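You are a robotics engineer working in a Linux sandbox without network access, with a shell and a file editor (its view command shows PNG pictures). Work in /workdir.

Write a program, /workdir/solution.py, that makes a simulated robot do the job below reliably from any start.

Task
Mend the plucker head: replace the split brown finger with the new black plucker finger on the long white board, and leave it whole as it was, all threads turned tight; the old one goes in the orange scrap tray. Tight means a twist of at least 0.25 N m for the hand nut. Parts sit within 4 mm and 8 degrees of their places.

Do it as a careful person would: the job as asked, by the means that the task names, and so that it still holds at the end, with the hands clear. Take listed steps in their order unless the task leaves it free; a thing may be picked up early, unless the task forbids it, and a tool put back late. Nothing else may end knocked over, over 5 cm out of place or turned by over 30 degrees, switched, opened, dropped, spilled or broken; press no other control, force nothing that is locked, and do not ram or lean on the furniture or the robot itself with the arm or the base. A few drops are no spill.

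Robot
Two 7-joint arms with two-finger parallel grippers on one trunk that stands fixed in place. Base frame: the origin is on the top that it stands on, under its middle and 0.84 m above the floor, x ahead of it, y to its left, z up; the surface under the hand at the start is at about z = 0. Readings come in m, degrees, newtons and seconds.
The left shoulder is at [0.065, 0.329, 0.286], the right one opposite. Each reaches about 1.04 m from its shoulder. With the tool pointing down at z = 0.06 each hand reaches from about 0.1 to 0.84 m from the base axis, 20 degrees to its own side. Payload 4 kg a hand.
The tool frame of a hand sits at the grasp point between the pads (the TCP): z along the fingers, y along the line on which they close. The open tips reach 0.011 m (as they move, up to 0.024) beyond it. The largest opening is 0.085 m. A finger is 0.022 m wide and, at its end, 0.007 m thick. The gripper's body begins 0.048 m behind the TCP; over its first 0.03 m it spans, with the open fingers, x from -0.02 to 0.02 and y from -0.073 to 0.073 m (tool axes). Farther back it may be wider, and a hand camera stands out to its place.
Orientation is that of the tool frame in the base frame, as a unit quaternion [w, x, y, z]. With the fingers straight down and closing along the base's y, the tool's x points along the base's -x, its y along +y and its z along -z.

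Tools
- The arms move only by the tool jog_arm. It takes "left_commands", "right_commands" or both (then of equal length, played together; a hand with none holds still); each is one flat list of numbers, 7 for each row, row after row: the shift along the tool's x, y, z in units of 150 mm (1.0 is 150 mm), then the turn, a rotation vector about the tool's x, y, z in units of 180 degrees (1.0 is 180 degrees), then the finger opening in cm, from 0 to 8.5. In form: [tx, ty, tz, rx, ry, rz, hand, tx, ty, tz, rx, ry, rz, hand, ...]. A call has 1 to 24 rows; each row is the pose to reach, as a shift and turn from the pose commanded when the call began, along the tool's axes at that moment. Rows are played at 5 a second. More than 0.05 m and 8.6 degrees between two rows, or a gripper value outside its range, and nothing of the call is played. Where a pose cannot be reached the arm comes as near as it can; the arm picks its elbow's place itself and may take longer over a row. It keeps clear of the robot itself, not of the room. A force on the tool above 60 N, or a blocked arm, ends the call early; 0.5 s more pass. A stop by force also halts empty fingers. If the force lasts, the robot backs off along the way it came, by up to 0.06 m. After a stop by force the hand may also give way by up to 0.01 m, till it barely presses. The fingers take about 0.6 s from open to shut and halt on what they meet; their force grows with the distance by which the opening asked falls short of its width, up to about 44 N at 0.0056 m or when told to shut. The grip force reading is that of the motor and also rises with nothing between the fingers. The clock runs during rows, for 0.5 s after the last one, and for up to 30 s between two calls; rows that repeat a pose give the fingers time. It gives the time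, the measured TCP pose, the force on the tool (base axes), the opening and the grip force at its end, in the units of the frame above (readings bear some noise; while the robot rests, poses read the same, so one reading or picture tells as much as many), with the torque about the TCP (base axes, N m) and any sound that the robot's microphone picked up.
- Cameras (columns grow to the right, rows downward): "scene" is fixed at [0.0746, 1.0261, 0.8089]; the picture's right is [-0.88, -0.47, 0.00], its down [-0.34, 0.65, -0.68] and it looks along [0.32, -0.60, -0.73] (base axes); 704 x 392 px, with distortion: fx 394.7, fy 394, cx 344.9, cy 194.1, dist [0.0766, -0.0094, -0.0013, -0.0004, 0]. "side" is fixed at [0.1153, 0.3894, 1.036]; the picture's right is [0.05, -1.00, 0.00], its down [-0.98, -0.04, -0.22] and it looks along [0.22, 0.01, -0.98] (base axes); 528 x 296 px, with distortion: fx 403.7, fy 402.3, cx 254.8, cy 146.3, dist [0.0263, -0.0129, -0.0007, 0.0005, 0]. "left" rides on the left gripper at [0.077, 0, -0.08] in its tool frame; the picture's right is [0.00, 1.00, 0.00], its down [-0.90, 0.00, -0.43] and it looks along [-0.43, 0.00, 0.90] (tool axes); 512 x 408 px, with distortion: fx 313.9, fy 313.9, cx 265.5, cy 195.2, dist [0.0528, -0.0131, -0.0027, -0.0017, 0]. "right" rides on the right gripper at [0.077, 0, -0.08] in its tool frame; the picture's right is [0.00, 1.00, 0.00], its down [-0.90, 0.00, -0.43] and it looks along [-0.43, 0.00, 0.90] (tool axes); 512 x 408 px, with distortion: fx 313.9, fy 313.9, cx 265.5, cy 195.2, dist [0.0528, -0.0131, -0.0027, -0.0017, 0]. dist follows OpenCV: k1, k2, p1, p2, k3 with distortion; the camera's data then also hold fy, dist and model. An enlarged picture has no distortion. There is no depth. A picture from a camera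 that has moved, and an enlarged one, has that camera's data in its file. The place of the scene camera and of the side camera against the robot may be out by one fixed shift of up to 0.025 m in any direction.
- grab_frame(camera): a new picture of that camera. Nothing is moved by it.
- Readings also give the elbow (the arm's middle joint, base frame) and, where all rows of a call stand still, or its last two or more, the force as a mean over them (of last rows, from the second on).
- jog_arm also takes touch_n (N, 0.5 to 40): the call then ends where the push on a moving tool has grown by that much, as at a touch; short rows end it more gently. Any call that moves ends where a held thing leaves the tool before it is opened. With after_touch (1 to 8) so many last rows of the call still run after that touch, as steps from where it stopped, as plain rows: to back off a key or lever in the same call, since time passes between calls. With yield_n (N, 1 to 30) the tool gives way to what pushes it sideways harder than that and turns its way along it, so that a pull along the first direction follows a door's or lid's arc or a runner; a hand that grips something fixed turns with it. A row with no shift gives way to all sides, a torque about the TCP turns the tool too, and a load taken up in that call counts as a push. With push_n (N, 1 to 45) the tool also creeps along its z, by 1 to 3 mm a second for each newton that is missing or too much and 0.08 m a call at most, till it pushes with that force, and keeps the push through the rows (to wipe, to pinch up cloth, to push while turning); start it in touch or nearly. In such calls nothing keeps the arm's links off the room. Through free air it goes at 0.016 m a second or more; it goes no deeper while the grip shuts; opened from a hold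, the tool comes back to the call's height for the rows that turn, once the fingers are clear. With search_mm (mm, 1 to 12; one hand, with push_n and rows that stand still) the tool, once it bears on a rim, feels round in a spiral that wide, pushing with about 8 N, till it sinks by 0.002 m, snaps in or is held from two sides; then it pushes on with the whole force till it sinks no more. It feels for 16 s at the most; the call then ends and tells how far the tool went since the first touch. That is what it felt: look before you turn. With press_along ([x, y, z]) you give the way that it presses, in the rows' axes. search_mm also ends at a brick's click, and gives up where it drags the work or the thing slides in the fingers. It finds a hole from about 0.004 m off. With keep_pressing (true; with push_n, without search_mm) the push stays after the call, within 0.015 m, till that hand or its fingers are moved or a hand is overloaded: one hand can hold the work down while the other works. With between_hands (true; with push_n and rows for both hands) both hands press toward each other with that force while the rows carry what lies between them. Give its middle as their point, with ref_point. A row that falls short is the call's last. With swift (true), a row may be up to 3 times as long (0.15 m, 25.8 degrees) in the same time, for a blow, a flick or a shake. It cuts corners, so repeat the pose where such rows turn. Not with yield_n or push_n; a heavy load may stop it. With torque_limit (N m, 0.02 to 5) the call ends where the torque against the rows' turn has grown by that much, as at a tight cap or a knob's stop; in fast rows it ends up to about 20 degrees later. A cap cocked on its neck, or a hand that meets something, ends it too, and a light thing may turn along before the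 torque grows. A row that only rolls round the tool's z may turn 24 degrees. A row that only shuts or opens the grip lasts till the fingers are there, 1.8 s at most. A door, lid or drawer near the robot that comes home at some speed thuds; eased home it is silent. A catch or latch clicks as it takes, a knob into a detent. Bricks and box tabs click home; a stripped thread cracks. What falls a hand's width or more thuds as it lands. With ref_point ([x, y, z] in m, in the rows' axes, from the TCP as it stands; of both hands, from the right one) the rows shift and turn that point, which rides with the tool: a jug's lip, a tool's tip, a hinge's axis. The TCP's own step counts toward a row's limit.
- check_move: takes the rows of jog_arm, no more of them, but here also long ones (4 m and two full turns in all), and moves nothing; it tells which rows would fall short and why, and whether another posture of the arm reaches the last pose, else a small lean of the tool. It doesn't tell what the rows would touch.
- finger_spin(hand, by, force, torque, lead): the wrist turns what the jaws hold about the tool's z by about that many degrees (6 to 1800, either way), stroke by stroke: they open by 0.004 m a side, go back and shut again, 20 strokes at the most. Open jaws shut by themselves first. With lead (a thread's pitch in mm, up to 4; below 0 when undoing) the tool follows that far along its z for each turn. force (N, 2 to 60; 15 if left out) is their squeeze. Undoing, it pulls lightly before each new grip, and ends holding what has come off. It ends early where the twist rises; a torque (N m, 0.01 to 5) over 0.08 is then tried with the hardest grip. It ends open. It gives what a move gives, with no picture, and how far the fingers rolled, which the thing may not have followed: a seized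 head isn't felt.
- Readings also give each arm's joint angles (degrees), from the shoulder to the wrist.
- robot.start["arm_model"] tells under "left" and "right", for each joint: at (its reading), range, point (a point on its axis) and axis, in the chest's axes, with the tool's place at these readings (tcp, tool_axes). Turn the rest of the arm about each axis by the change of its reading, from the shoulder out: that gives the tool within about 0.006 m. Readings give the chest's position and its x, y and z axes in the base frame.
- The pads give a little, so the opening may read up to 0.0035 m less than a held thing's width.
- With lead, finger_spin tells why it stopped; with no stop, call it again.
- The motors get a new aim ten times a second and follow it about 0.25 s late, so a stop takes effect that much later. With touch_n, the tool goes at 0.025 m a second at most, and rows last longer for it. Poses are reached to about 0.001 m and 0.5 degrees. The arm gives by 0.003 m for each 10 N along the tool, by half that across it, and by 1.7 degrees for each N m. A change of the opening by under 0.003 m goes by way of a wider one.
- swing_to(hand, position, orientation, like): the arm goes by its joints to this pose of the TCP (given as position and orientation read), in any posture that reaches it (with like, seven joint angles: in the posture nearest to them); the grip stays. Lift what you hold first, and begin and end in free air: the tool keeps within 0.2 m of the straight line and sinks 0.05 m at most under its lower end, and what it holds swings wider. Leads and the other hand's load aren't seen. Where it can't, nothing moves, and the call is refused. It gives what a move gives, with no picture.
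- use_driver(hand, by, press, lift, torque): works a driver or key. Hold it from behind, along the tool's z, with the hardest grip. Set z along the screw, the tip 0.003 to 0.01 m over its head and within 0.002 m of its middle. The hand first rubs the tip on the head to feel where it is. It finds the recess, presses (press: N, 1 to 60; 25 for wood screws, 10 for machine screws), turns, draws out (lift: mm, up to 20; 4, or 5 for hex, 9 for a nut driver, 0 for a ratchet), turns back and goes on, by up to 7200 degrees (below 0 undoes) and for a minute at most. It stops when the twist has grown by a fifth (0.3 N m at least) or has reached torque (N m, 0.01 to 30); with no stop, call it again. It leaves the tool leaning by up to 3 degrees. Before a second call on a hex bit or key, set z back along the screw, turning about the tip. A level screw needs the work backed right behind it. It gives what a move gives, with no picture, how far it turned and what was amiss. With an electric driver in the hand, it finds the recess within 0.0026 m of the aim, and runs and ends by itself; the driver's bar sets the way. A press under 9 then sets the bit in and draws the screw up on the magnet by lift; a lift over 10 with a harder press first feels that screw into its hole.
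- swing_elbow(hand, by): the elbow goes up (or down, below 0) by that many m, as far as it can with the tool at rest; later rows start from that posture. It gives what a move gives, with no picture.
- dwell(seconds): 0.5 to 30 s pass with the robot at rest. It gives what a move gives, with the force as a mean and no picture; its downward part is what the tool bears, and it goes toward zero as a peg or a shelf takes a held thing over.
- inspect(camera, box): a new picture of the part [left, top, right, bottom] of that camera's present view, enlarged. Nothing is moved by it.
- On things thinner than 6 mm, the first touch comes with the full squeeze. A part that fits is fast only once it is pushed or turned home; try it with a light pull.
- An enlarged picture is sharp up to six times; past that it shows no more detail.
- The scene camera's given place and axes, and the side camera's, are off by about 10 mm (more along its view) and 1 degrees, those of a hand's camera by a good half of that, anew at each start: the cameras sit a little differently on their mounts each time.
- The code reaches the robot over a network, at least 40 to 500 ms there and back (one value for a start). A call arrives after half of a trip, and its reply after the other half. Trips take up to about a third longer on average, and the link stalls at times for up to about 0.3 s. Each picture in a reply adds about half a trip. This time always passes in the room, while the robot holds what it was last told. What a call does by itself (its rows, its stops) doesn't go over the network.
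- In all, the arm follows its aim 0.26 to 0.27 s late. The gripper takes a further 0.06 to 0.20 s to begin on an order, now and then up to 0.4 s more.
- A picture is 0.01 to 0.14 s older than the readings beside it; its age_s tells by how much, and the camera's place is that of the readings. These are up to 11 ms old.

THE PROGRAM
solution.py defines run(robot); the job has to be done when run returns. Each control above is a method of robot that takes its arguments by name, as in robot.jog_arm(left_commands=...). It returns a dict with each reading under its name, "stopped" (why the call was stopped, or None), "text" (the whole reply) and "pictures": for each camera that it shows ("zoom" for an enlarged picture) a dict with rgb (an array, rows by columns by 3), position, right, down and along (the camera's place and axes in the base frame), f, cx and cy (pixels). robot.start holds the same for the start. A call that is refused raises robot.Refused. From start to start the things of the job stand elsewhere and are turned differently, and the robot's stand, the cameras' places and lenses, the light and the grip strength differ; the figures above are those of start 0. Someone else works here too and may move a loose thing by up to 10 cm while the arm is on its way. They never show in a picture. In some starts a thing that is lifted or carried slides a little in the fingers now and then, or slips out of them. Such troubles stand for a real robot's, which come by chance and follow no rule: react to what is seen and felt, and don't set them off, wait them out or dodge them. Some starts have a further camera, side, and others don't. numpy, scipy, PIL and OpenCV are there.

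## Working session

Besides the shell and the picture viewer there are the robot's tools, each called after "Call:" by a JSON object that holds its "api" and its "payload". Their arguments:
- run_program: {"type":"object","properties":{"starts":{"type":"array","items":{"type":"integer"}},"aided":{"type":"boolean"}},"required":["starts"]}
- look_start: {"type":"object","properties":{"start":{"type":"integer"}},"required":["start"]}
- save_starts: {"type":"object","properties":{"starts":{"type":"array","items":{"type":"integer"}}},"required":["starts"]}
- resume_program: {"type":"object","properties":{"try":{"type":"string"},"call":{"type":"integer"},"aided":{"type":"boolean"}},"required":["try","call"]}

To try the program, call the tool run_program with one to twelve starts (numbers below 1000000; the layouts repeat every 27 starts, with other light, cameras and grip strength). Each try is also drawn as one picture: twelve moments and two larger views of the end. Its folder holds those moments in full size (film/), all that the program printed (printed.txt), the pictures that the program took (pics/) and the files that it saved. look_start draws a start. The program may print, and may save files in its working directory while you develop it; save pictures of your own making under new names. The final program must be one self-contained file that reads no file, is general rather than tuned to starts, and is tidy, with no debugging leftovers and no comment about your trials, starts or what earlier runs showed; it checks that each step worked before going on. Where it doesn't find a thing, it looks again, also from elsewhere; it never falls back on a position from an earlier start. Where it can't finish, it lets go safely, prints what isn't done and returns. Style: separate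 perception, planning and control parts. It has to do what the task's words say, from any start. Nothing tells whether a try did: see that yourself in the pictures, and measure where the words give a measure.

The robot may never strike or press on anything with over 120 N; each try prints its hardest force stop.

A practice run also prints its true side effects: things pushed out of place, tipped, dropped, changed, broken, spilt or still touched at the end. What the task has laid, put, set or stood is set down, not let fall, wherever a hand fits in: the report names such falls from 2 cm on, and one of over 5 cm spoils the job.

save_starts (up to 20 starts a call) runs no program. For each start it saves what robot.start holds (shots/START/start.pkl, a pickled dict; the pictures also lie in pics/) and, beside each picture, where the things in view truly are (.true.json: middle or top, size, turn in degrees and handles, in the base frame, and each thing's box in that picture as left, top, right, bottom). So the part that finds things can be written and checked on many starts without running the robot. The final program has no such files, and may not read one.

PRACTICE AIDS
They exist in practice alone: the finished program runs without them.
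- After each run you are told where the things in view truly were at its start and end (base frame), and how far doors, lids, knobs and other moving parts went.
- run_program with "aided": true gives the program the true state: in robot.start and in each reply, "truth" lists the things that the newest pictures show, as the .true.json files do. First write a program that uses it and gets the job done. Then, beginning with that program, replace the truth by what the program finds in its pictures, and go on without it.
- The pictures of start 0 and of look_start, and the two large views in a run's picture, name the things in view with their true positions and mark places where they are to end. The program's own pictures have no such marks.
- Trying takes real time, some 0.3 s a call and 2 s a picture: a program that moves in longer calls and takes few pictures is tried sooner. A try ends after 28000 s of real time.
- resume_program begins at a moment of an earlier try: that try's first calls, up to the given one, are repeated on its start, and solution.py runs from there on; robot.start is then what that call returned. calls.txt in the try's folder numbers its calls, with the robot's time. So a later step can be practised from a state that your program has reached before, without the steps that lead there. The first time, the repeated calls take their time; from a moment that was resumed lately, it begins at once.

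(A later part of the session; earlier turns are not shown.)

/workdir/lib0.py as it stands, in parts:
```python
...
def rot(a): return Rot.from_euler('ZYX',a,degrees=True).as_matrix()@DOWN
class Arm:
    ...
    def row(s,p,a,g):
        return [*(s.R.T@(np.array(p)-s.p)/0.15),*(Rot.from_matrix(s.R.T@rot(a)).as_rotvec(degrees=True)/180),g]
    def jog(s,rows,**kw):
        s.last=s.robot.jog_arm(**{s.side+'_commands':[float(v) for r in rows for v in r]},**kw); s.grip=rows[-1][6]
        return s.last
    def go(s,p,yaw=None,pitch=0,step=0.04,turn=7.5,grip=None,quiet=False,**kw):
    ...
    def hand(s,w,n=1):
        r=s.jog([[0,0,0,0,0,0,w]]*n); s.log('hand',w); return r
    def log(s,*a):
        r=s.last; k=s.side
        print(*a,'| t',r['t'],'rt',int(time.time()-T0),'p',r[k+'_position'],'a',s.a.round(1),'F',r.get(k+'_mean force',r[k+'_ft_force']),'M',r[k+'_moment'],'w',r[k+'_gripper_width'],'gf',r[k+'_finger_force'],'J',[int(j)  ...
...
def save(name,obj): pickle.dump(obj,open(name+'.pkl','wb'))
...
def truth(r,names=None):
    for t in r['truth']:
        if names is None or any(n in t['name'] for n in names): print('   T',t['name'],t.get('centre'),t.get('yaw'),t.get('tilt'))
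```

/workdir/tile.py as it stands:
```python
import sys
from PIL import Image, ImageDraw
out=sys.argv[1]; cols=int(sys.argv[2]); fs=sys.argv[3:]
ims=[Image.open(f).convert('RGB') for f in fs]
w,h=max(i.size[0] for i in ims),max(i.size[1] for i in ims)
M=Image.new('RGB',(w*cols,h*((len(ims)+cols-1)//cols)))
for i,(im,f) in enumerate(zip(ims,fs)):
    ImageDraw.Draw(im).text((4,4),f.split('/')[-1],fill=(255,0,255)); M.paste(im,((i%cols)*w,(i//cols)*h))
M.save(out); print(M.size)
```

Call:
{"api": "resume_program", "payload": {"try": "runs/005_start0", "call": 24, "aided": true}}

```text
start 0: the program ran to its end; ended at 277 s after 47 calls; force stops 0; side effects: plucker worn5 is still touched; picture: runs/007_start0/film.png
truly, at the start (base frame, m): black plucker finger middle [0.396, 0.267, 0.064], turned -90.0 degrees; black plucker finger middle [0.433, 0.304, 0.064], turned -90.0 degrees; black plucker finger middle [0.433, 0.356, 0.064], turned -90.0 degrees; black plucker finger middle [0.396, 0.393, 0.064], turned -90.0 degrees; black plucker finger middle [0.344, 0.393, 0.064], turned -90.0 degrees; black plucker finger middle [0.299, 0.186, 0.049], turned -97.0 degrees; black plucker finger middle [0.307, 0.304, 0.064], turned -90.0 degrees; black plucker finger middle [0.344, 0.267, 0.064], turned -90.0 degrees; finger plate middle [0.37, 0.33, 0.069], turned -90.0 degrees; hand nut middle [0.37, 0.33, 0.1], turned -90.0 degrees; split brown finger middle [0.307, 0.356, 0.064], turned -90.0 degrees; plucker scrap top [0.34, 0.77, 0.018], turned -90.0 degrees; spice jar middle [0.58, 0.37, 0.54], turned -90.0 degrees; spray bottle trigger middle [0.613, 0.07, 0.225], turned to -0.0 degrees (shut 0.0, open 20.0); measuring jug middle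 [0.51, -0.07, 0.073], turned -90.0 degrees; plucker hub middle [0.37, 0.33, 0.061], turned -90.0 degrees
truly, at the end (base frame, m): black plucker finger middle [0.396, 0.267, 0.064], turned -90.0 degrees; black plucker finger middle [0.433, 0.304, 0.064], turned -90.0 degrees; black plucker finger middle [0.433, 0.356, 0.064], turned -90.0 degrees; black plucker finger middle [0.396, 0.393, 0.064], turned -90.0 degrees; black plucker finger middle [0.344, 0.393, 0.064], turned -90.0 degrees; black plucker finger middle [0.299, 0.186, 0.049], turned -97.0 degrees; black plucker finger middle [0.307, 0.304, 0.064], turned -90.0 degrees; black plucker finger middle [0.344, 0.267, 0.064], turned -90.0 degrees; finger plate middle [0.33, 0.559, 0.034], turned -91.0 degrees; split brown finger middle [0.308, 0.356, 0.137], turned -91.0 degrees; plucker scrap top [0.34, 0.77, 0.018], turned -90.0 degrees; plucker hub middle [0.37, 0.33, 0.061], turned -90.0 degrees; long white board middle [0.33, 0.47, 0.014], turned -90.0 degrees; plucker head leaflet middle [0.606, 0.407, 0.133], turned -91.0 degrees; tomato middle [0.36, -0.19, 0.03], turned 40.0 degrees; steel pan middle [0.32, -0.27, 0.05], turned -90.0 degrees
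truly, parts that move: spray bottle trigger turns from 0 (shut) to 20 (open) degrees: -0 at the start, -0 to -0 on the way, -0 at the end
t
hand 5 | t 256.9 rt 59 p [0.3303, 0.5596, 0.0501] a [89.8  0.   0. ] F [-0.02, -0.21, 0.14] M [0.03, -0.02, -0.01] w 0.0501 gf 0.0 J [91, -84, 81, 124, 80, 93, 53]  
go [0.33 0.56 0.17] [90.  0.] | t 258.4 rt 60 p [0.3311, 0.5589, 0.1708] a [90.2 -0.1  0.1] F [0.1, 0.2, -0.5] M [0.0, 0.0, 0.0] w 0.0501 gf 0.0 J [90, -71, 69, 116, 64, 99, 57]  
   T finger plate [0.33, 0.559, 0.034] -91.0 0
go [0.37 0.33 0.17] [90.  0.] | t 260.9 rt 63 p [0.3695, 0.3308, 0.169] a [90.2 -0.3  0.2] F [0.1, 0.2, 0.8] M [0.03, 0.01, -0.02] w 0.0851 gf 0.1 J [123, -58, 76, 124, 56, 83, 21]  
go [0.3072 0.356  0.15  ] [67.5  0. ] | t 263.3 rt 67 p [0.3074, 0.3556, 0.1496] a [67.4  0.5 -0.3] F [0.9, -0.7, 0.3] M [-0.01, 0.0, 0.02] w 0.0354 gf 0.0 J [116, -64, 67, 135, 56, 86, 36]  
go [0.3072 0.356  0.088 ] [67.5  0. ] | t 265.4 rt 69 p [0.3064, 0.3564, 0.0884] a [67.6 -0.2  0. ] F [-0.2, -0.4, -0.2] M [0.01, 0.04, 0.02] w 0.0354 gf 0.0 J [120, -69, 77, 141, 67, 81, 30]  
go [0.3072 0.356  0.088 ] [67.5  0. ] | t 266.3 rt 69 p [0.3079, 0.356, 0.0885] a [67.6 -0.2  0. ] F [0.7, 0.7, -0.3] M [0.02, 0.02, -0.01] w 0.0354 gf 0.0 J [120, -69, 77, 141, 67, 81, 30]  
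go [0.3072 0.356  0.088 ] [67.5  0. ] | t 267.1 rt 70 p [0.3065, 0.3568, 0.0874] a [67.6  0.2  0.3] F [-0.8, -0.1, 0.3] M [0.0, 0.02, 0.02] w 0.0354 gf 0.0 J [119, -69, 78, 141, 67, 81, 31]  
hand 0 | t 268.4 rt 72 p [0.3065, 0.3568, 0.0874] a [67.6  0.2  0.3] F [-0.24, -0.02, 0.19] M [0.01, 0.0, 0.0] w 0.0161 gf 43.4 J [119, -69, 78, 141, 67, 81, 31]  
go [0.3072 0.356  0.092 ] [67.5  0. ] | t 269.6 rt 74 p [0.3068, 0.356, 0.092] a [67.4 -0.2  0.4] F [-2.2, 1.5, 0.0] M [0.1, 0.12, -0.01] w 0.0161 gf 43.6 J [120, -69, 77, 140, 66, 82, 30]  
go [0.3072 0.356  0.1   ] [67.5  0. ] | t 270.6 rt 76 p [0.3067, 0.3559, 0.0987] a [67.4 -0.  -0.2] F [-2.5, 1.5, -2.0] M [0.1, 0.19, 0.02] w 0.0161 gf 43.5 J [119, -68, 75, 140, 65, 82, 31]  
go [0.3072 0.356  0.12  ] [67.5  0. ] | t 272.3 rt 79 p [0.3079, 0.3555, 0.1212] a [67.4  0.  -0.7] F [1.1, 0.6, -0.4] M [0.0, 0.03, 0.01] w 0.0161 gf 43.7 J [117, -66, 71, 138, 61, 83, 33]  
go [0.3072 0.356  0.16  ] [67.5  0. ] | t 274.6 rt 81 p [0.308, 0.3562, 0.1603] a [67.6  0.1  0.6] F [0.9, 0.7, -0.9] M [0.02, 0.0, -0.01] w 0.0161 gf 43.6 J [116, -63, 66, 133, 54, 87, 37]  
   T split brown finger [0.308, 0.356, 0.137] -91.0 1
hand 0 | t 276.7 rt 87 p [0.3079, 0.3561, 0.1601] a [67.6  0.1  0.6] F [-0.09, 0.04, -0.33] M [0.03, 0.0, -0.01] w 0.0161 gf 44.1 J [116, -63, 66, 133, 54, 87, 37]
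```

```bash
cd /workdir; d=$(ls -d runs/* | tail -1); echo $d; cat $d/printed.txt | cut -c1-260; cd $d/pics; ls | grep png | tr '\n' ' '; python3 ../../../tile.py /workdir/tmp/a.png 3 *zoom.png *left.png
```

```text
runs/007_start0
go [0.37 0.33 0.15] [135.   0.] | t 224.7 rt 11 p [0.3696, 0.3306, 0.1498] a [ 1.352e+02  1.000e-01 -0.000e+00] F [0.4, 0.2, 0.1] M [0.0, 0.03, 0.0] w 0.0404 gf 43.2 J [121, -51, 84, 126, 55, 71, -19]  
go [0.25 0.14 0.15] [135.   0.] | t 226.7 rt 14 p [0.2483, 0.141, 0.1491] a [1.348e+02 1.000e-01 1.000e-01] F [0.2, 1.1, 0.0] M [-0.02, 0.0, 0.01] w 0.0404 gf 42.8 J [160, -36, 90, 133, 45, 56, -53]  
go [0.25 0.14 0.05] [135.   0.] | t 228.4 rt 17 p [0.2505, 0.1396, 0.0502] a [134.8  -0.3  -0. ] F [0.0, -0.2, 0.2] M [0.02, 0.0, 0.03] w 0.0404 gf 42.6 J [175, -49, 110, 139, 72, 48, -75]  
go [0.25 0.14 0.03] [135.   0.] | t 230.0 rt 20 p [0.251, 0.14, 0.0397] a [135.   -0.3  -0. ] F [0.5, 0.0, 0.1] M [-0.02, 0.02, -0.01] w 0.0404 gf 42.8 J [175, -54, 108, 140, 76, 52, -79] stopped in row 5 (left hand): the force on the tool changed by as much s
hand 6.0 | t 231.5 rt 23 p [0.2504, 0.1409, 0.0401] a [135.   -0.3  -0. ] F [-0.01, -0.32, 0.22] M [0.04, -0.01, -0.02] w 0.0596 gf 0.0 J [175, -53, 108, 140, 76, 52, -79]  
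go [0.25 0.14 0.15] [135.   0.] | t 232.9 rt 25 p [0.2503, 0.1389, 0.1498] a [ 1.352e+02  5.000e-01 -1.000e-01] F [-0.7, 0.0, 0.0] M [0.06, 0.03, 0.04] w 0.0596 gf 0.1 J [161, -43, 85, 132, 50, 63, -61]  
go [0.37 0.33 0.15] [90.  0.] | t 235.0 rt 27 p [0.3694, 0.3305, 0.1516] a [89.8  0.   0.2] F [-0.4, -0.1, -0.3] M [-0.02, 0.0, 0.0] w 0.0445 gf 0.1 J [127, -69, 70, 125, 61, 93, 13]  
go [0.37  0.33  0.086] [90.  0.] | t 237.1 rt 28 p [0.3699, 0.33, 0.0847] a [90.  -0.4  0.2] F [0.1, 0.1, -0.3] M [0.01, -0.01, -0.01] w 0.0445 gf 0.1 J [129, -75, 79, 130, 72, 89, 9]  
go [0.37  0.33  0.086] [90.  0.] | t 238.0 rt 29 p [0.3699, 0.3302, 0.0865] a [89.8  0.1 -0.1] F [0.5, -1.0, 0.2] M [0.02, 0.01, 0.0] w 0.0445 gf 0.0 J [128, -75, 78, 131, 72, 89, 9]  
go [0.37  0.33  0.086] [90.  0.] | t 238.9 rt 30 p [0.3699, 0.3302, 0.0852] a [90.  0.  0.] F [-0.1, -0.4, 0.1] M [0.0, 0.03, 0.01] w 0.0445 gf 0.1 J [128, -76, 78, 131, 72, 89, 9]  
hand 0 | t 240.2 rt 31 p [0.3698, 0.3302, 0.0857] a [90.5  0.   0. ] F [0.03, 0.07, -0.1] M [0.0, -0.01, 0.0] w 0.0326 gf 44.2 J [128, -75, 78, 131, 72, 89, 8]  
go [0.37 0.33 0.09] [90.  0.] | t 241.6 rt 35 p [0.3705, 0.3291, 0.0895] a [90.  0.  0.] F [-0.2, 0.9, -1.6] M [0.0, 0.01, 0.0] w 0.0326 gf 44.1 J [128, -75, 78, 130, 71, 89, 9]  
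go [0.37 0.33 0.1 ] [90.  0.] | t 242.9 rt 38 p [0.3696, 0.3299, 0.1008] a [90.   0.1 -0.1] F [0.8, -0.1, -0.9] M [0.0, 0.01, -0.02] w 0.0326 gf 44.2 J [128, -74, 76, 130, 69, 89, 10]  
go [0.37 0.33 0.12] [90.  0.] | t 244.3 rt 40 p [0.3696, 0.3307, 0.1195] a [90.   0.2  0. ] F [0.0, 0.0, -2.4] M [0.0, 0.01, 0.02] w 0.0326 gf 44.1 J [127, -72, 74, 128, 66, 90, 11]  
go [0.37 0.33 0.14] [90.  0.] | t 246.0 rt 42 p [0.3702, 0.3298, 0.1402] a [90.   0.2  0. ] F [0.1, -0.1, -1.7] M [-0.01, 0.01, -0.01] w 0.0326 gf 43.6 J [127, -70, 71, 126, 63, 91, 12]  
go [0.37  0.33  0.155] [90.  0.] | t 247.3 rt 43 p [0.3701, 0.3303, 0.1553] a [89.9 -0.4  0.2] F [-0.1, 0.6, -2.0] M [-0.02, 0.02, 0.01] w 0.0326 gf 44.0 J [127, -68, 70, 125, 61, 92, 13]  
hand 0 | t 249.0 rt 45 p [0.3704, 0.3302, 0.1551] a [90.  -0.4  0.2] F [-0.11, 0.01, -1.72] M [0.0, -0.02, -0.02] w 0.0326 gf 43.8 J [127, -68, 70, 125, 61, 92, 13]  
   T finger plate [0.37, 0.33, 0.139] -91.0 0
   T split brown finger [0.307, 0.356, 0.064] -90.0 0
go [0.33  0.56  0.155] [90.  0.] | t 252.2 rt 52 p [0.3306, 0.5603, 0.1541] a [89.8 -0.  -0.3] F [-0.1, 0.2, -1.3] M [-0.01, -0.01, 0.0] w 0.0326 gf 43.8 J [90, -73, 70, 118, 66, 98, 57]  
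go [0.33 0.56 0.06] [90.  0.] | t 253.9 rt 54 p [0.3299, 0.5607, 0.06] a [89.8  0.2 -0.3] F [-1.1, 0.2, -1.9] M [-0.01, 0.02, -0.01] w 0.0326 gf 44.0 J [90, -83, 80, 124, 79, 93, 54]  
go [0.33 0.56 0.04] [90.  0.] | t 255.6 rt 57 p [0.3304, 0.5597, 0.0502] a [89.9  0.   0. ] F [0.4, 1.3, 1.0] M [0.01, 0.24, -0.03] w 0.0326 gf 43.1 J [91, -84, 81, 124, 80, 93, 53] stopped in row 5 (left hand): the force on the tool changed by as much stopped
hand 5 | t 256.9 rt 59 p [0.3303, 0.5596, 0.0501] a [89.8  0.   0. ] F [-0.02, -0.21, 0.14] M [0.03, -0.02, -0.01] w 0.0501 gf 0.0 J [91, -84, 81, 124, 80, 93, 53]  
go [0.33 0.56 0.17] [90.  0.] | t 258.4 rt 60 p [0.3311, 0.5589, 0.1708] a [90.2 -0.1  0.1] F [0.1, 0.2, -0.5] M [0.0, 0.0, 0.0] w 0.0501 gf 0.0 J [90, -71, 69, 116, 64, 99, 57]  
   T finger plate [0.33, 0.559, 0.034] -91.0 0
go [0.37 0.33 0.17] [90.  0.] | t 260.9 rt 63 p [0.3695, 0.3308, 0.169] a [90.2 -0.3  0.2] F [0.1, 0.2, 0.8] M [0.03, 0.01, -0.02] w 0.0851 gf 0.1 J [123, -58, 76, 124, 56, 83, 21]  
go [0.3072 0.356  0.15  ] [67.5  0. ] | t 263.3 rt 67 p [0.3074, 0.3556, 0.1496] a [67.4  0.5 -0.3] F [0.9, -0.7, 0.3] M [-0.01, 0.0, 0.02] w 0.0354 gf 0.0 J [116, -64, 67, 135, 56, 86, 36]  
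go [0.3072 0.356  0.088 ] [67.5  0. ] | t 265.4 rt 69 p [0.3064, 0.3564, 0.0884] a [67.6 -0.2  0. ] F [-0.2, -0.4, -0.2] M [0.01, 0.04, 0.02] w 0.0354 gf 0.0 J [120, -69, 77, 141, 67, 81, 30]  
go [0.3072 0.356  0.088 ] [67.5  0. ] | t 266.3 rt 69 p [0.3079, 0.356, 0.0885] a [67.6 -0.2  0. ] F [0.7, 0.7, -0.3] M [0.02, 0.02, -0.01] w 0.0354 gf 0.0 J [120, -69, 77, 141, 67, 81, 30]  
go [0.3072 0.356  0.088 ] [67.5  0. ] | t 267.1 rt 70 p [0.3065, 0.3568, 0.0874] a [67.6  0.2  0.3] F [-0.8, -0.1, 0.3] M [0.0, 0.02, 0.02] w 0.0354 gf 0.0 J [119, -69, 78, 141, 67, 81, 31]  
hand 0 | t 268.4 rt 72 p [0.3065, 0.3568, 0.0874] a [67.6  0.2  0.3] F [-0.24, -0.02, 0.19] M [0.01, 0.0, 0.0] w 0.0161 gf 43.4 J [119, -69, 78, 141, 67, 81, 31]  
go [0.3072 0.356  0.092 ] [67.5  0. ] | t 269.6 rt 74 p [0.3068, 0.356, 0.092] a [67.4 -0.2  0.4] F [-2.2, 1.5, 0.0] M [0.1, 0.12, -0.01] w 0.0161 gf 43.6 J [120, -69, 77, 140, 66, 82, 30]  
go [0.3072 0.356  0.1   ] [67.5  0. ] | t 270.6 rt 76 p [0.3067, 0.3559, 0.0987] a [67.4 -0.  -0.2] F [-2.5, 1.5, -2.0] M [0.1, 0.19, 0.02] w 0.0161 gf 43.5 J [119, -68, 75, 140, 65, 82, 31]  
go [0.3072 0.356  0.12  ] [67.5  0. ] | t 272.3 rt 79 p [0.3079, 0.3555, 0.1212] a [67.4  0.  -0.7] F [1.1, 0.6, -0.4] M [0.0, 0.03, 0.01] w 0.0161 gf 43.7 J [117, -66, 71, 138, 61, 83, 33]  
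go [0.3072 0.356  0.16  ] [67.5  0. ] | t 274.6 rt 81 p [0.308, 0.3562, 0.1603] a [67.6  0.1  0.6] F [0.9, 0.7, -0.9] M [0.02, 0.0, -0.01] w 0.0161 gf 43.6 J [116, -63, 66, 133, 54, 87, 37]  
   T split brown finger [0.308, 0.356, 0.137] -91.0 1
hand 0 | t 276.7 rt 87 p [0.3079, 0.3561, 0.1601] a [67.6  0.1  0.6] F [-0.09, 0.04, -0.33] M [0.03, 0.0, -0.01] w 0.0161 gf 44.1 J [116, -63, 66, 133, 54, 87, 37]  
047_scene.png 048_zoom.png 055_left.png 056_scene.png 057_zoom.png 063_left.png 065_left.png 066_scene.png 067_zoom.png 073_left.png 078_left.png 079_scene.png 080_zoom.png (2112, 1224)
```

View /workdir/tmp/a.png

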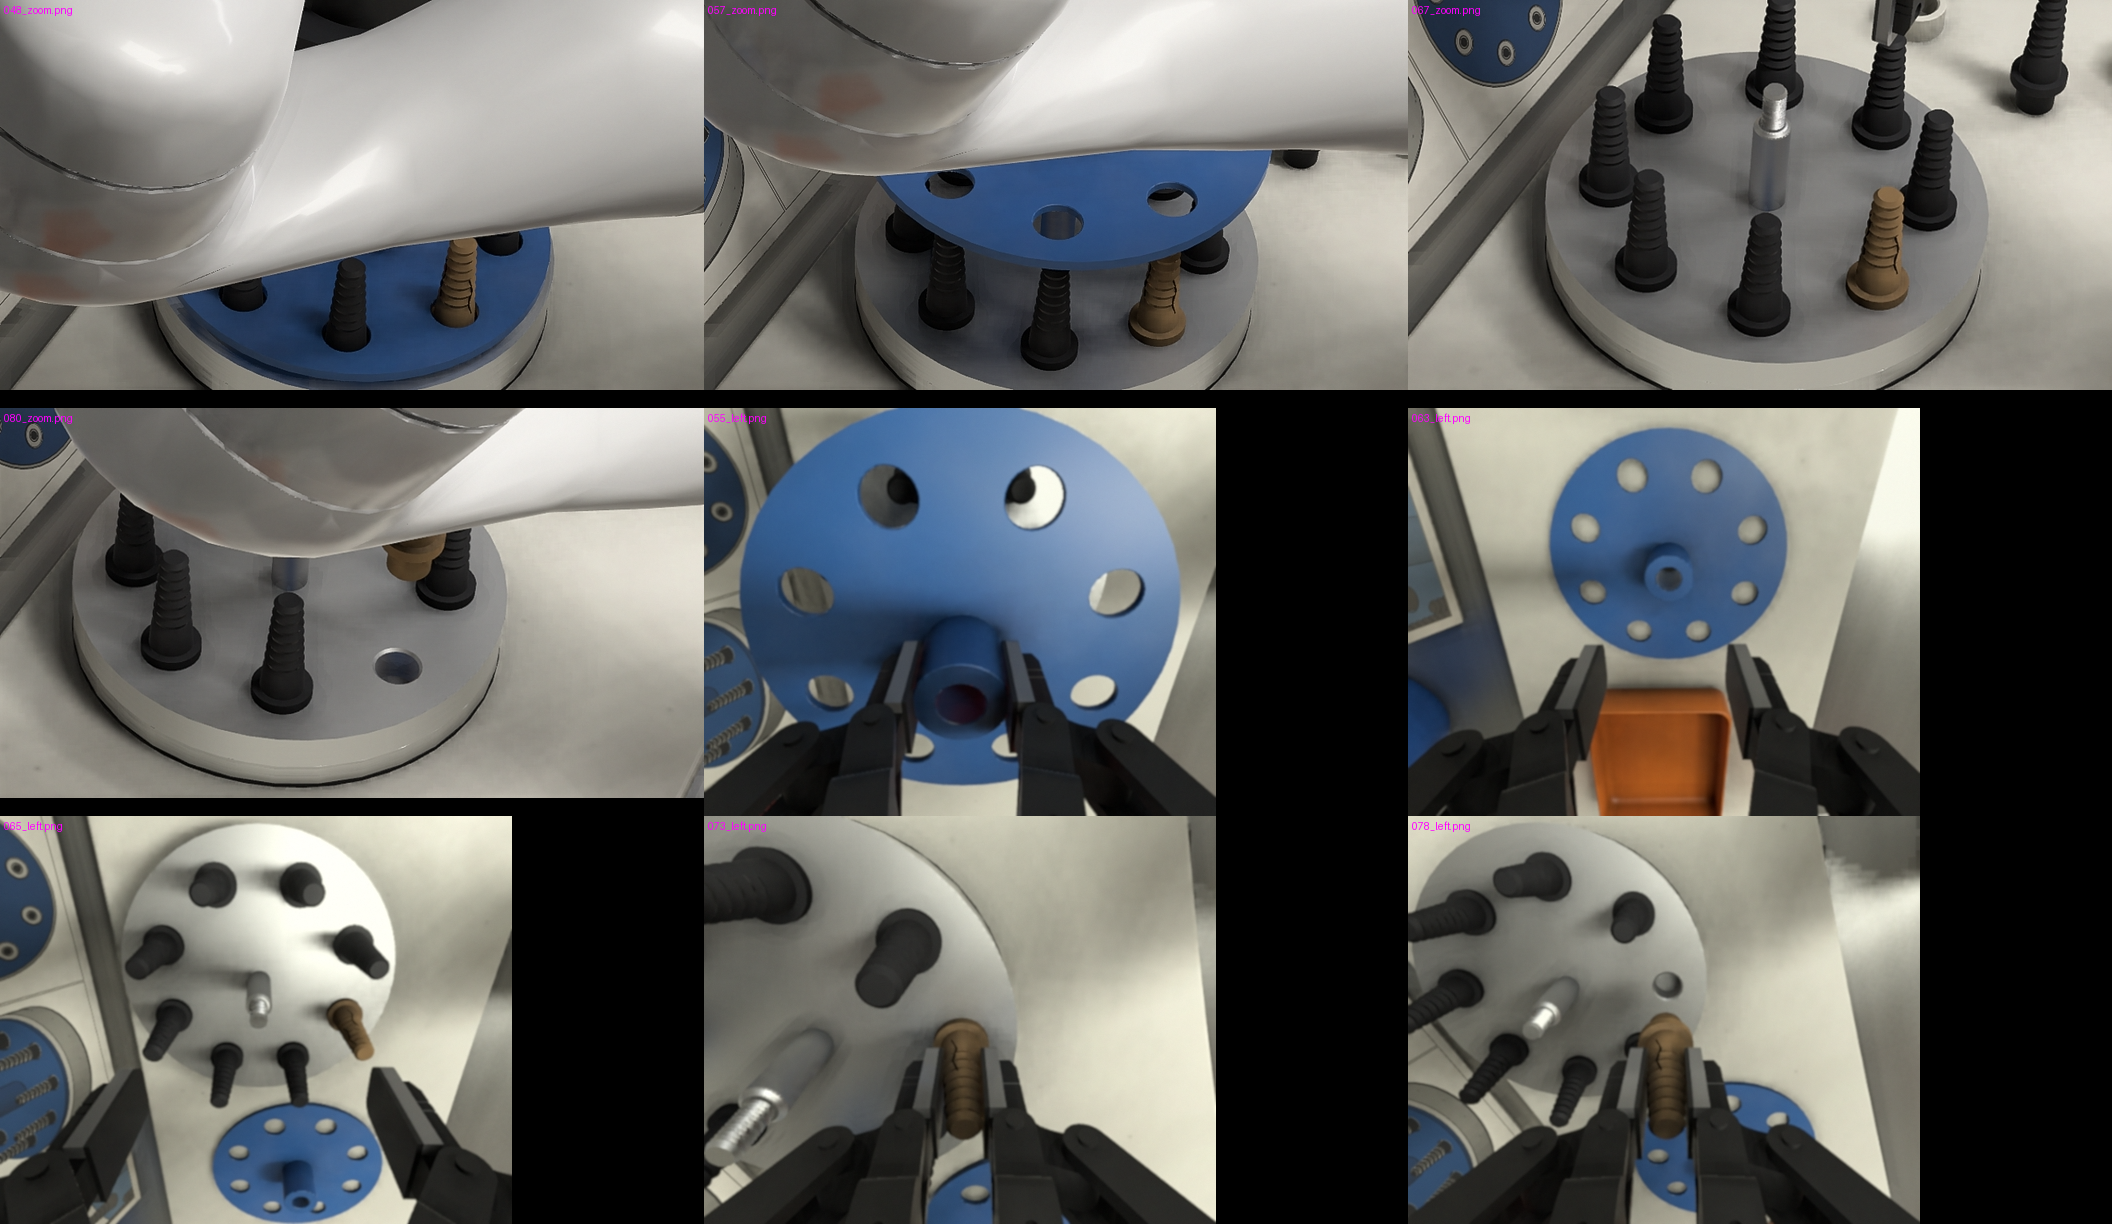

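```bash
cd /workdir; tail -3 runs/007_start0/calls.txt; cat > ex.py <<'E'
np.set_printoptions(suppress=True)
def run(robot):
    L=Arm(robot,'left'); Rr=Arm(robot,'right')
    out={}
    L.grip=0
    L.last=robot.swing_elbow(hand='left',by=0.15); L.log('elbow',L.last['left_elbow'])
    L.go([0.30,0.56,0.14],110)
    L.go([0.32,0.77,0.10],130,10)
    print(L.last['left_elbow'])
    L.go([0.32,0.77,0.085],130,0,step=0.01)
    L.go([0.32,0.77,0.065],130,0,step=0.004,touch_n=3)
    L.hand(3.5)
    L.go([0.31,0.77,0.125],130,0,step=0.02)
    g=out['a']=robot.grab_frame(camera='left'); truth(g,['brown'])
    L.go([0.30,0.56,0.15],110)
    L.go([0.299,0.186,0.15],67.5)
    L.go([0.299,0.186,0.073],67.5,step=0.015)
    L.hand(0)
    L.go([0.299,0.186,0.155],67.5,step=0.02)
    L.go([0.3072,0.356,0.155],67.5,step=0.03)
    L.go([0.3072,0.356,0.11],67.5,step=0.02)
    g=out['b']=robot.grab_frame(camera='left'); truth(g,['black'])
    L.go([0.3072,0.356,0.083],67.5,step=0.003,touch_n=6)
    g=out['c']=robot.grab_frame(camera='left'); truth(g,['black'])
    L.hand(3.5)
    L.go([0.3072,0.356,0.15],67.5,step=0.02)
    g=out['d']=robot.grab_frame(camera='left'); truth(g,['black'])
    L.go([0.33,0.559,0.15],90,grip=5)
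    L.go([0.33,0.559,0.051],90,step=0.02)
    L.hand(0)
    L.go([0.33,0.559,0.155],90,step=0.02)
    L.go([0.37,0.33,0.155],91,step=0.03)
    g=out['e']=robot.grab_frame(camera='left'); truth(g,['plate'])
    L.go([0.37,0.33,0.08],91,step=0.004,touch_n=6)
    L.hand(4.6)
    L.go([0.37,0.33,0.15],91,step=0.02)
    g=out['f']=robot.grab_frame(camera='left'); truth(g,['plate'])
    L.go([0.251,0.14,0.15],135,grip=6)
    L.go([0.251,0.14,0.04],135,step=0.02)
    L.hand(0)
    L.go([0.251,0.14,0.15],135,step=0.02)
    L.go([0.37,0.33,0.15],135,step=0.03)
    L.go([0.37,0.33,0.138],135,step=0.03)
    g=out['g']=robot.grab_frame(camera='left'); truth(g,['nut'])
    L.go([0.37,0.33,0.115],135,step=0.002,touch_n=4)
    g=out['h']=robot.grab_frame(camera='left'); truth(g,['nut'])
    L.hand(0,3)
    save('out',out)
E
cat lib0.py ex.py > solution.py
```

```text
69 275.0 s grab_frame
70 275.3 s inspect
71 276.7 s jog_arm
```

Call:
{"api": "resume_program", "payload": {"try": "runs/007_start0", "call": 71, "aided": true}}

```text
start 0: the program crashed; ended at 283 s after 4 calls; force stops 0; side effects: plucker worn5 is still touched; picture: runs/008_start0/film.png
truly, at the start (base frame, m): black plucker finger middle [0.396, 0.267, 0.064], turned -90.0 degrees; black plucker finger middle [0.433, 0.304, 0.064], turned -90.0 degrees; black plucker finger middle [0.433, 0.356, 0.064], turned -90.0 degrees; black plucker finger middle [0.396, 0.393, 0.064], turned -90.0 degrees; black plucker finger middle [0.344, 0.393, 0.064], turned -90.0 degrees; black plucker finger middle [0.299, 0.186, 0.049], turned -97.0 degrees; black plucker finger middle [0.307, 0.304, 0.064], turned -90.0 degrees; black plucker finger middle [0.344, 0.267, 0.064], turned -90.0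 degrees; finger plate middle [0.37, 0.33, 0.069], turned -90.0 degrees; hand nut middle [0.37, 0.33, 0.1], turned -90.0 degrees; split brown finger middle [0.307, 0.356, 0.064], turned -90.0 degrees; plucker scrap top [0.34, 0.77, 0.018], turned -90.0 degrees; spice jar middle [0.58, 0.37, 0.54], turned -90.0 degrees; spray bottle trigger middle [0.613, 0.07, 0.225], turned to -0.0 degrees (shut 0.0, open 20.0); measuring jug middle [0.51, -0.07, 0.073], turned -90.0 degrees; plucker hub middle [0.37, 0.33, 0.061], turned -90.0 degrees
truly, at the end (base frame, m): black plucker finger middle [0.397, 0.267, 0.064], turned -90.0 degrees; black plucker finger middle [0.433, 0.304, 0.064], turned -90.0 degrees; black plucker finger middle [0.433, 0.356, 0.064], turned -90.0 degrees; black plucker finger middle [0.397, 0.393, 0.064], turned -90.0 degrees; black plucker finger middle [0.345, 0.393, 0.064], turned -90.0 degrees; black plucker finger middle [0.299, 0.186, 0.049], turned -97.0 degrees; black plucker finger middle [0.308, 0.304, 0.064], turned -90.0 degrees; black plucker finger middle [0.345, 0.267, 0.064], turned -90.0 degrees; finger plate middle [0.333, 0.562, 0.034], turned -90.0 degrees; hand nut middle [0.262, 0.141, 0.025], turned 135.0 degrees; split brown finger middle [0.328, 0.759, 0.05], turned -32.0 degrees; plucker scrap top [0.352, 0.852, 0.018], turned -94.0 degrees; orange scrap tray middle [0.352, 0.852, 0.032], turned -94.0 degrees; utensil crock middle [0.62, 0.73, 0.08], turned -90.0 degrees; tomato middle [0.36, -0.19, 0.03], turned 40.0 degrees; long white board middle [0.33, 0.47, 0.014], turned -90.0 degrees
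truly, parts that move: spray bottle trigger turns from 0 (shut) to 20 (open) degrees: -0 at the start, -0 to -0 on the way, -0 at the end
a [67.3 -1.4 -1.9] F [0.8, -0.5, -0.2] M [0.0, -0.01, -0.02] w 0.0136 gf 44.0 J [96, -29, 79, 132, 36, 56, 73]  hardest press of base, trunk or arm so far: 65 N / stops so far: 1
go [0.3  0.56 0.14] [110.   0.] | t 280.2 rt 84 p [0.3006, 0.5595, 0.14] a [109.8   0.    0.3] F [0.0, 0.4, -0.8] M [0.02, 0.0, 0.02] w 0.0136 gf 44.0 J [82, -37, 105, 123, 45, 55, 66]  hardest press of base, trunk or arm so far: 65 N / stops so far: 1
go [0.32 0.77 0.1 ] [130.  10.] | t 282.3 rt 87 p [0.3187, 0.7706, 0.0997] a [130.    9.9  -0. ] F [-1.0, 0.1, -0.4] M [0.0, 0.03, -0.02] w 0.0136 gf 43.9 J [80, -58, 116, 87, 44, 67, 79]  hardest press of base, trunk or arm so far: 65 N / stops so far: 1
[0.0193, 0.6862, 0.5074]
go [0.32  0.77  0.085] [130.   0.] | t 283.4 rt 89 p [0.3219, 0.771, 0.0969] a [129.9   0.4  -0.2] F [-3.1, -0.6, 19.9] M [-0.33, 0.05, -0.04] w 0.0136 gf 43.7 J [86, -54, 120, 91, 50, 64, 71]  hardest press of base, trunk or arm so far: 65 N / stops so far: 1
t: 283.4
left_position: [0.3219, 0.771, 0.0969]
left_orientation: [0.0, 0.906, -0.423, 0.004]
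left_ft_force: [-3.1, -0.6, 19.9]
left_moment: [-0.33, 0.05, -0.04]
left_gripper_width: 0.0136
left_finger_force: 43.7
left_joint angles: [86.0, -54.6, 120.3, 91.1, 50.5, 64.7, 71.9]
left_elbow: [0.0539, 0.6699, 0.5342]
right_position: [0.3298, -0.2008, 0.3397]
right_orientation: [0.0, 0.0, 1.0, 0.0]
right_ft_force: [-0.2, 0.6, 0.5]
right_moment: [0.01, 0.03, -0.01]
right_gripper_width: 0.0854
right_finger_force: 0.0
right_joint angles: [37.5, -1.7, 11.7, 102.2, 0.4, 79.5, 154.2]
right_elbow: [0.054, -0.3437, 0.7034]
left joints allow a turn about the tool's z of: [120.0, -280.0]
chest position: [-0.0001, 0.0, 0.2856]
chest axes: [[1.0, 0.0, 0.0002], [0.0, 1.0, 0.0005], [-0.0002, -0.0005, 1.0]]
hardest press of base, trunk or arm so far: 65 N
stops so far: 1
Traceback (most recent call last):
  File "solution.py", line 72, in run
    L.go([0.32,0.77,0.085],130,0,step=0.01)
    ~~~~^^^^^^^^^^^^^^^^^^^^^^^^^^^^^^^^^^^
  File "solution.py", line 37, in go
    if not r['stopped'] and not kw and np.linalg.norm(s.p-p)>0.008: print(r['text']); raise RuntimeError('short')
                                                                                      ^^^^^^^^^^^^^^^^^^^^^^^^^^^
RuntimeError: short
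```

```bash
cd /workdir; head -3 runs/008_start0/printed.txt | cut -c1-600; tail -5 runs/008_start0/calls.txt; ls runs/008_start0/film
```

```text
elbow [0.0939, 0.5264, 0.6589] | t 278.4 rt 82 p [0.3123, 0.3602, 0.1847] a [67.3 -1.4 -1.9] F [0.8, -0.5, -0.2] M [0.0, -0.01, -0.02] w 0.0136 gf 44.0 J [96, -29, 79, 132, 36, 56, 73]  hardest press of base, trunk or arm so far: 65 N / stops so far: 1
go [0.3  0.56 0.14] [110.   0.] | t 280.2 rt 84 p [0.3006, 0.5595, 0.14] a [109.8   0.    0.3] F [0.0, 0.4, -0.8] M [0.02, 0.0, 0.02] w 0.0136 gf 44.0 J [82, -37, 105, 123, 45, 55, 66]  hardest press of base, trunk or arm so far: 65 N / stops so far: 1
go [0.32 0.77 0.1 ] [130.  10.] | t 282.3 rt 87 p [0.3187, 0.7706, 0.0997] a [130.    9.9  -0. ] F [-1.0, 0.1, -0.4] M [0.0, 0.03, -0.02] w 0.0136 gf 43.9 J [80, -58, 116, 87, 44, 67, 79]  hardest press of base, trunk or arm so far: 65 N / stops so far: 1
71 276.1 s jog_arm
72 278.4 s swing_elbow
73 280.2 s jog_arm
74 282.3 s jog_arm
75 283.4 s jog_arm
00_217s.png
01_228s.png
02_228s.png
03_240s.png
04_240s.png
05_254s.png
06_254s.png
07_268s.png
08_268s.png
09_282s.png
10_282s.png
11_283s.png
```

View /workdir/runs/008_start0/film.png

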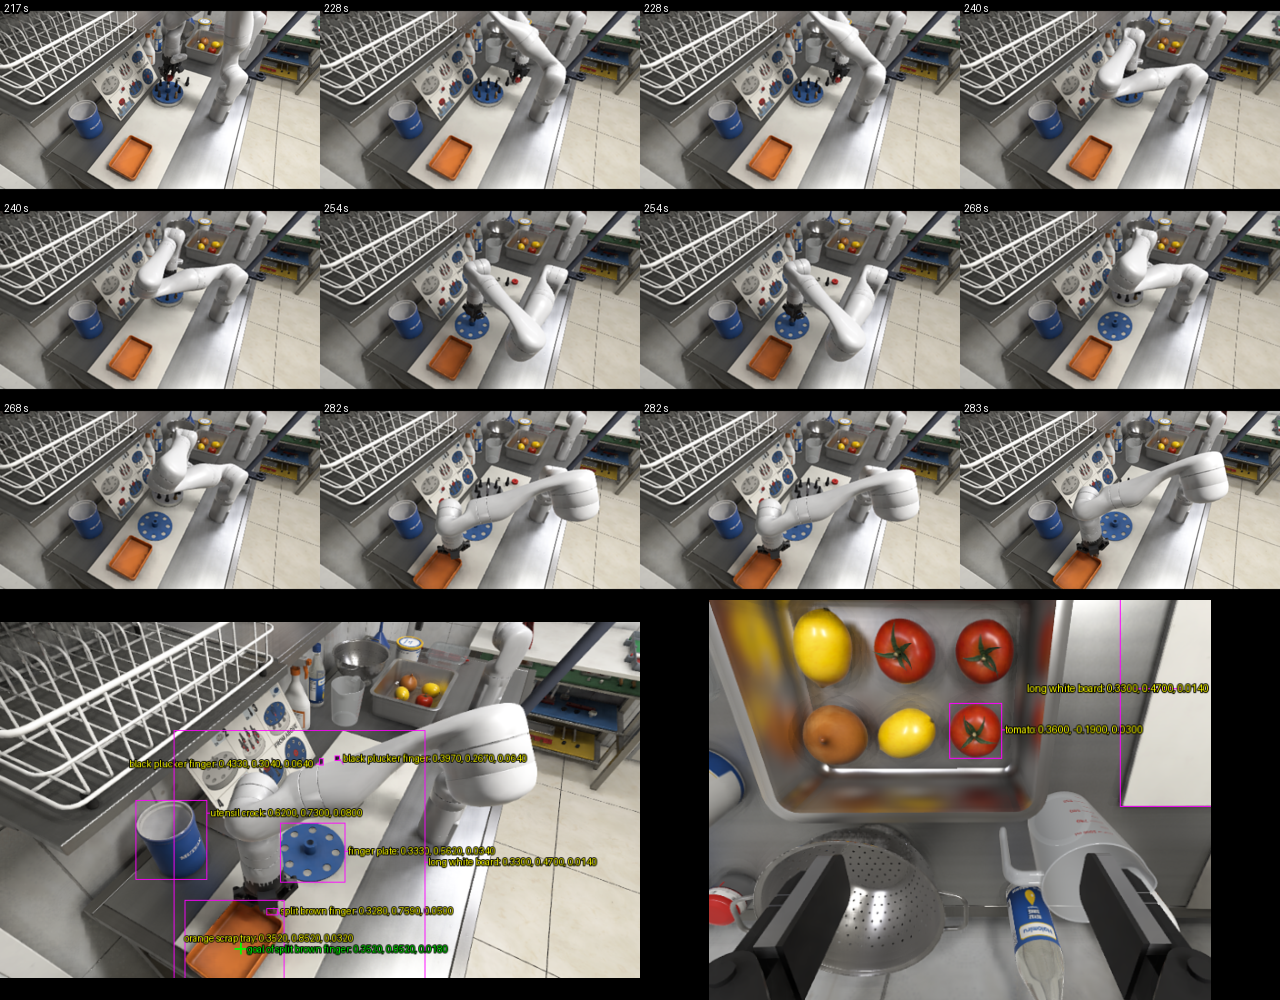

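```bash
cd /workdir; paste runs/007_start0/calls.txt runs/008_start0/calls.txt | sed -n '24,36p'; cat > kin.py <<'E'
from scipy.optimize import least_squares
class Kin:
    def __init__(s,start,side):
        m=start['arm_model'][side]; c=np.array(start['chest position'])
        s.at=np.array(m['at']); s.pt=np.array(m['point'])+c; s.ax=np.array(m['axis']); s.ax/=np.linalg.norm(s.ax,axis=1)[:,None]
        s.tcp=np.array(m['tcp'])+c; s.R0=np.array(m['tool_axes']).T; s.range=np.array(m['range'])
    def fk(s,q):
        R=np.eye(3); t=np.zeros(3); pts=[]; axs=[]
        for i in range(7):
            pts.append(R@s.pt[i]+t); axs.append(R@s.ax[i])
            Q=Rot.from_rotvec(s.ax[i]*np.radians(q[i]-s.at[i])).as_matrix()
            t=t+R@(s.pt[i]-Q@s.pt[i]); R=R@Q
        return R@s.tcp+t,R@s.R0,np.array(pts),np.array(axs)
    def ik(s,p,R,q0,w=(0,0,1,0,0,0,0)):
        q0=np.array(q0,float); w=np.array(w)+0.01
        def f(q):
            P,Q,_,_=s.fk(q)
            return np.r_[(P-p)*1000,Rot.from_matrix(Q@R.T).as_rotvec(degrees=True)*5,(q-q0)*w*0.02]
        return least_squares(f,q0).x
E
cat > ex.py <<'E'
np.set_printoptions(suppress=True,precision=3)
def run(robot):
    L=Arm(robot,'left'); Rr=Arm(robot,'right'); K=Kin(robot.start,'left')
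    def el(): print('      elbow',L.last['left_elbow'])
    Rr.go([0.30,-0.2,0.34])
    L.go([0.31,0.42,0.30],45); el()
    L.go([0.32,0.40,0.24],90); el()
    L.last=robot.swing_elbow(hand='left',by=0.3); L.log('elbow'); el()
    p=np.array([0.32,0.40,0.24]); R=rot([90,0,0]); q=K.ik(p,R,[-15,0,0,120,0,60,105]); print(q)
    x,y,z,w=Rot.from_matrix(R).as_quat()
    try:
        L.last=robot.swing_to(hand='left',position=list(p),orientation=[w,x,y,z],like=[float(a) for a in q]); L.log('swing'); el()
    except robot.Refused as e: print('refused',e)
    L.go([0.37,0.33,0.15],90); el()
    L.go([0.37,0.33,0.15],180); el()
    L.go([0.37,0.33,0.15],270); el()
    L.go([0.37,0.33,0.15],180); el()
    L.jog([[0,0,0,0,0,k*20/180,8.5] for k in range(1,7)]); L.log('roll'); el()
    L.jog([[0,0,0,0,0,-k*20/180,8.5] for k in range(1,13)]); L.log('roll'); el()
    L.jog([[0,0,0,0,0,k*20/180,8.5] for k in range(1,7)]); L.log('roll'); el()
    L.last=robot.swing_elbow(hand='left',by=0.3); L.log('elbow'); el()
    L.go([0.30,0.14,0.15],150); el()
    L.go([0.25,0.14,0.11],150); el()
    L.go([0.33,0.14,0.15],150); el()
    L.go([0.45,0.19,0.15],160,25); el()
    L.go([0.37,0.33,0.17],160,25); el()
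    L.go([0.31,0.35,0.15],180,0); el()
    L.go([0.32,0.56,0.15],200,0); el()
    L.go([0.32,0.77,0.11],230,0); el()
    r=robot.check_move(left_commands=[float(v) for v in L.row([0.32,0.56,0.15],[200,0,0],8.5)+L.row([0.22,0.39,0.07],[200,0,0],8.5)]); print(r)
    L.go([0.32,0.56,0.15],200,0); el()
    L.go([0.23,0.34,0.13],180,-15); el()
    L.go([0.23,0.34,0.08],180,-15); el()
E
cat lib0.py kin.py ex.py > solution.py
```

```text
24 217.9 s jog_arm	24 217.9 s jog_arm
25 223.0 s jog_arm	25 223.0 s jog_arm
26 224.7 s jog_arm	26 224.7 s jog_arm
27 226.7 s jog_arm	27 226.7 s jog_arm
28 228.4 s jog_arm	28 228.4 s jog_arm
29 230.0 s jog_arm	29 230.2 s jog_arm
30 231.5 s jog_arm	30 231.6 s jog_arm
31 232.9 s jog_arm	31 233.1 s jog_arm
32 235.0 s jog_arm	32 235.3 s jog_arm
33 237.1 s jog_arm	33 237.4 s jog_arm
34 238.0 s jog_arm	34 238.3 s jog_arm
35 238.9 s jog_arm	35 239.1 s jog_arm
36 240.2 s jog_arm	36 240.4 s jog_arm
```

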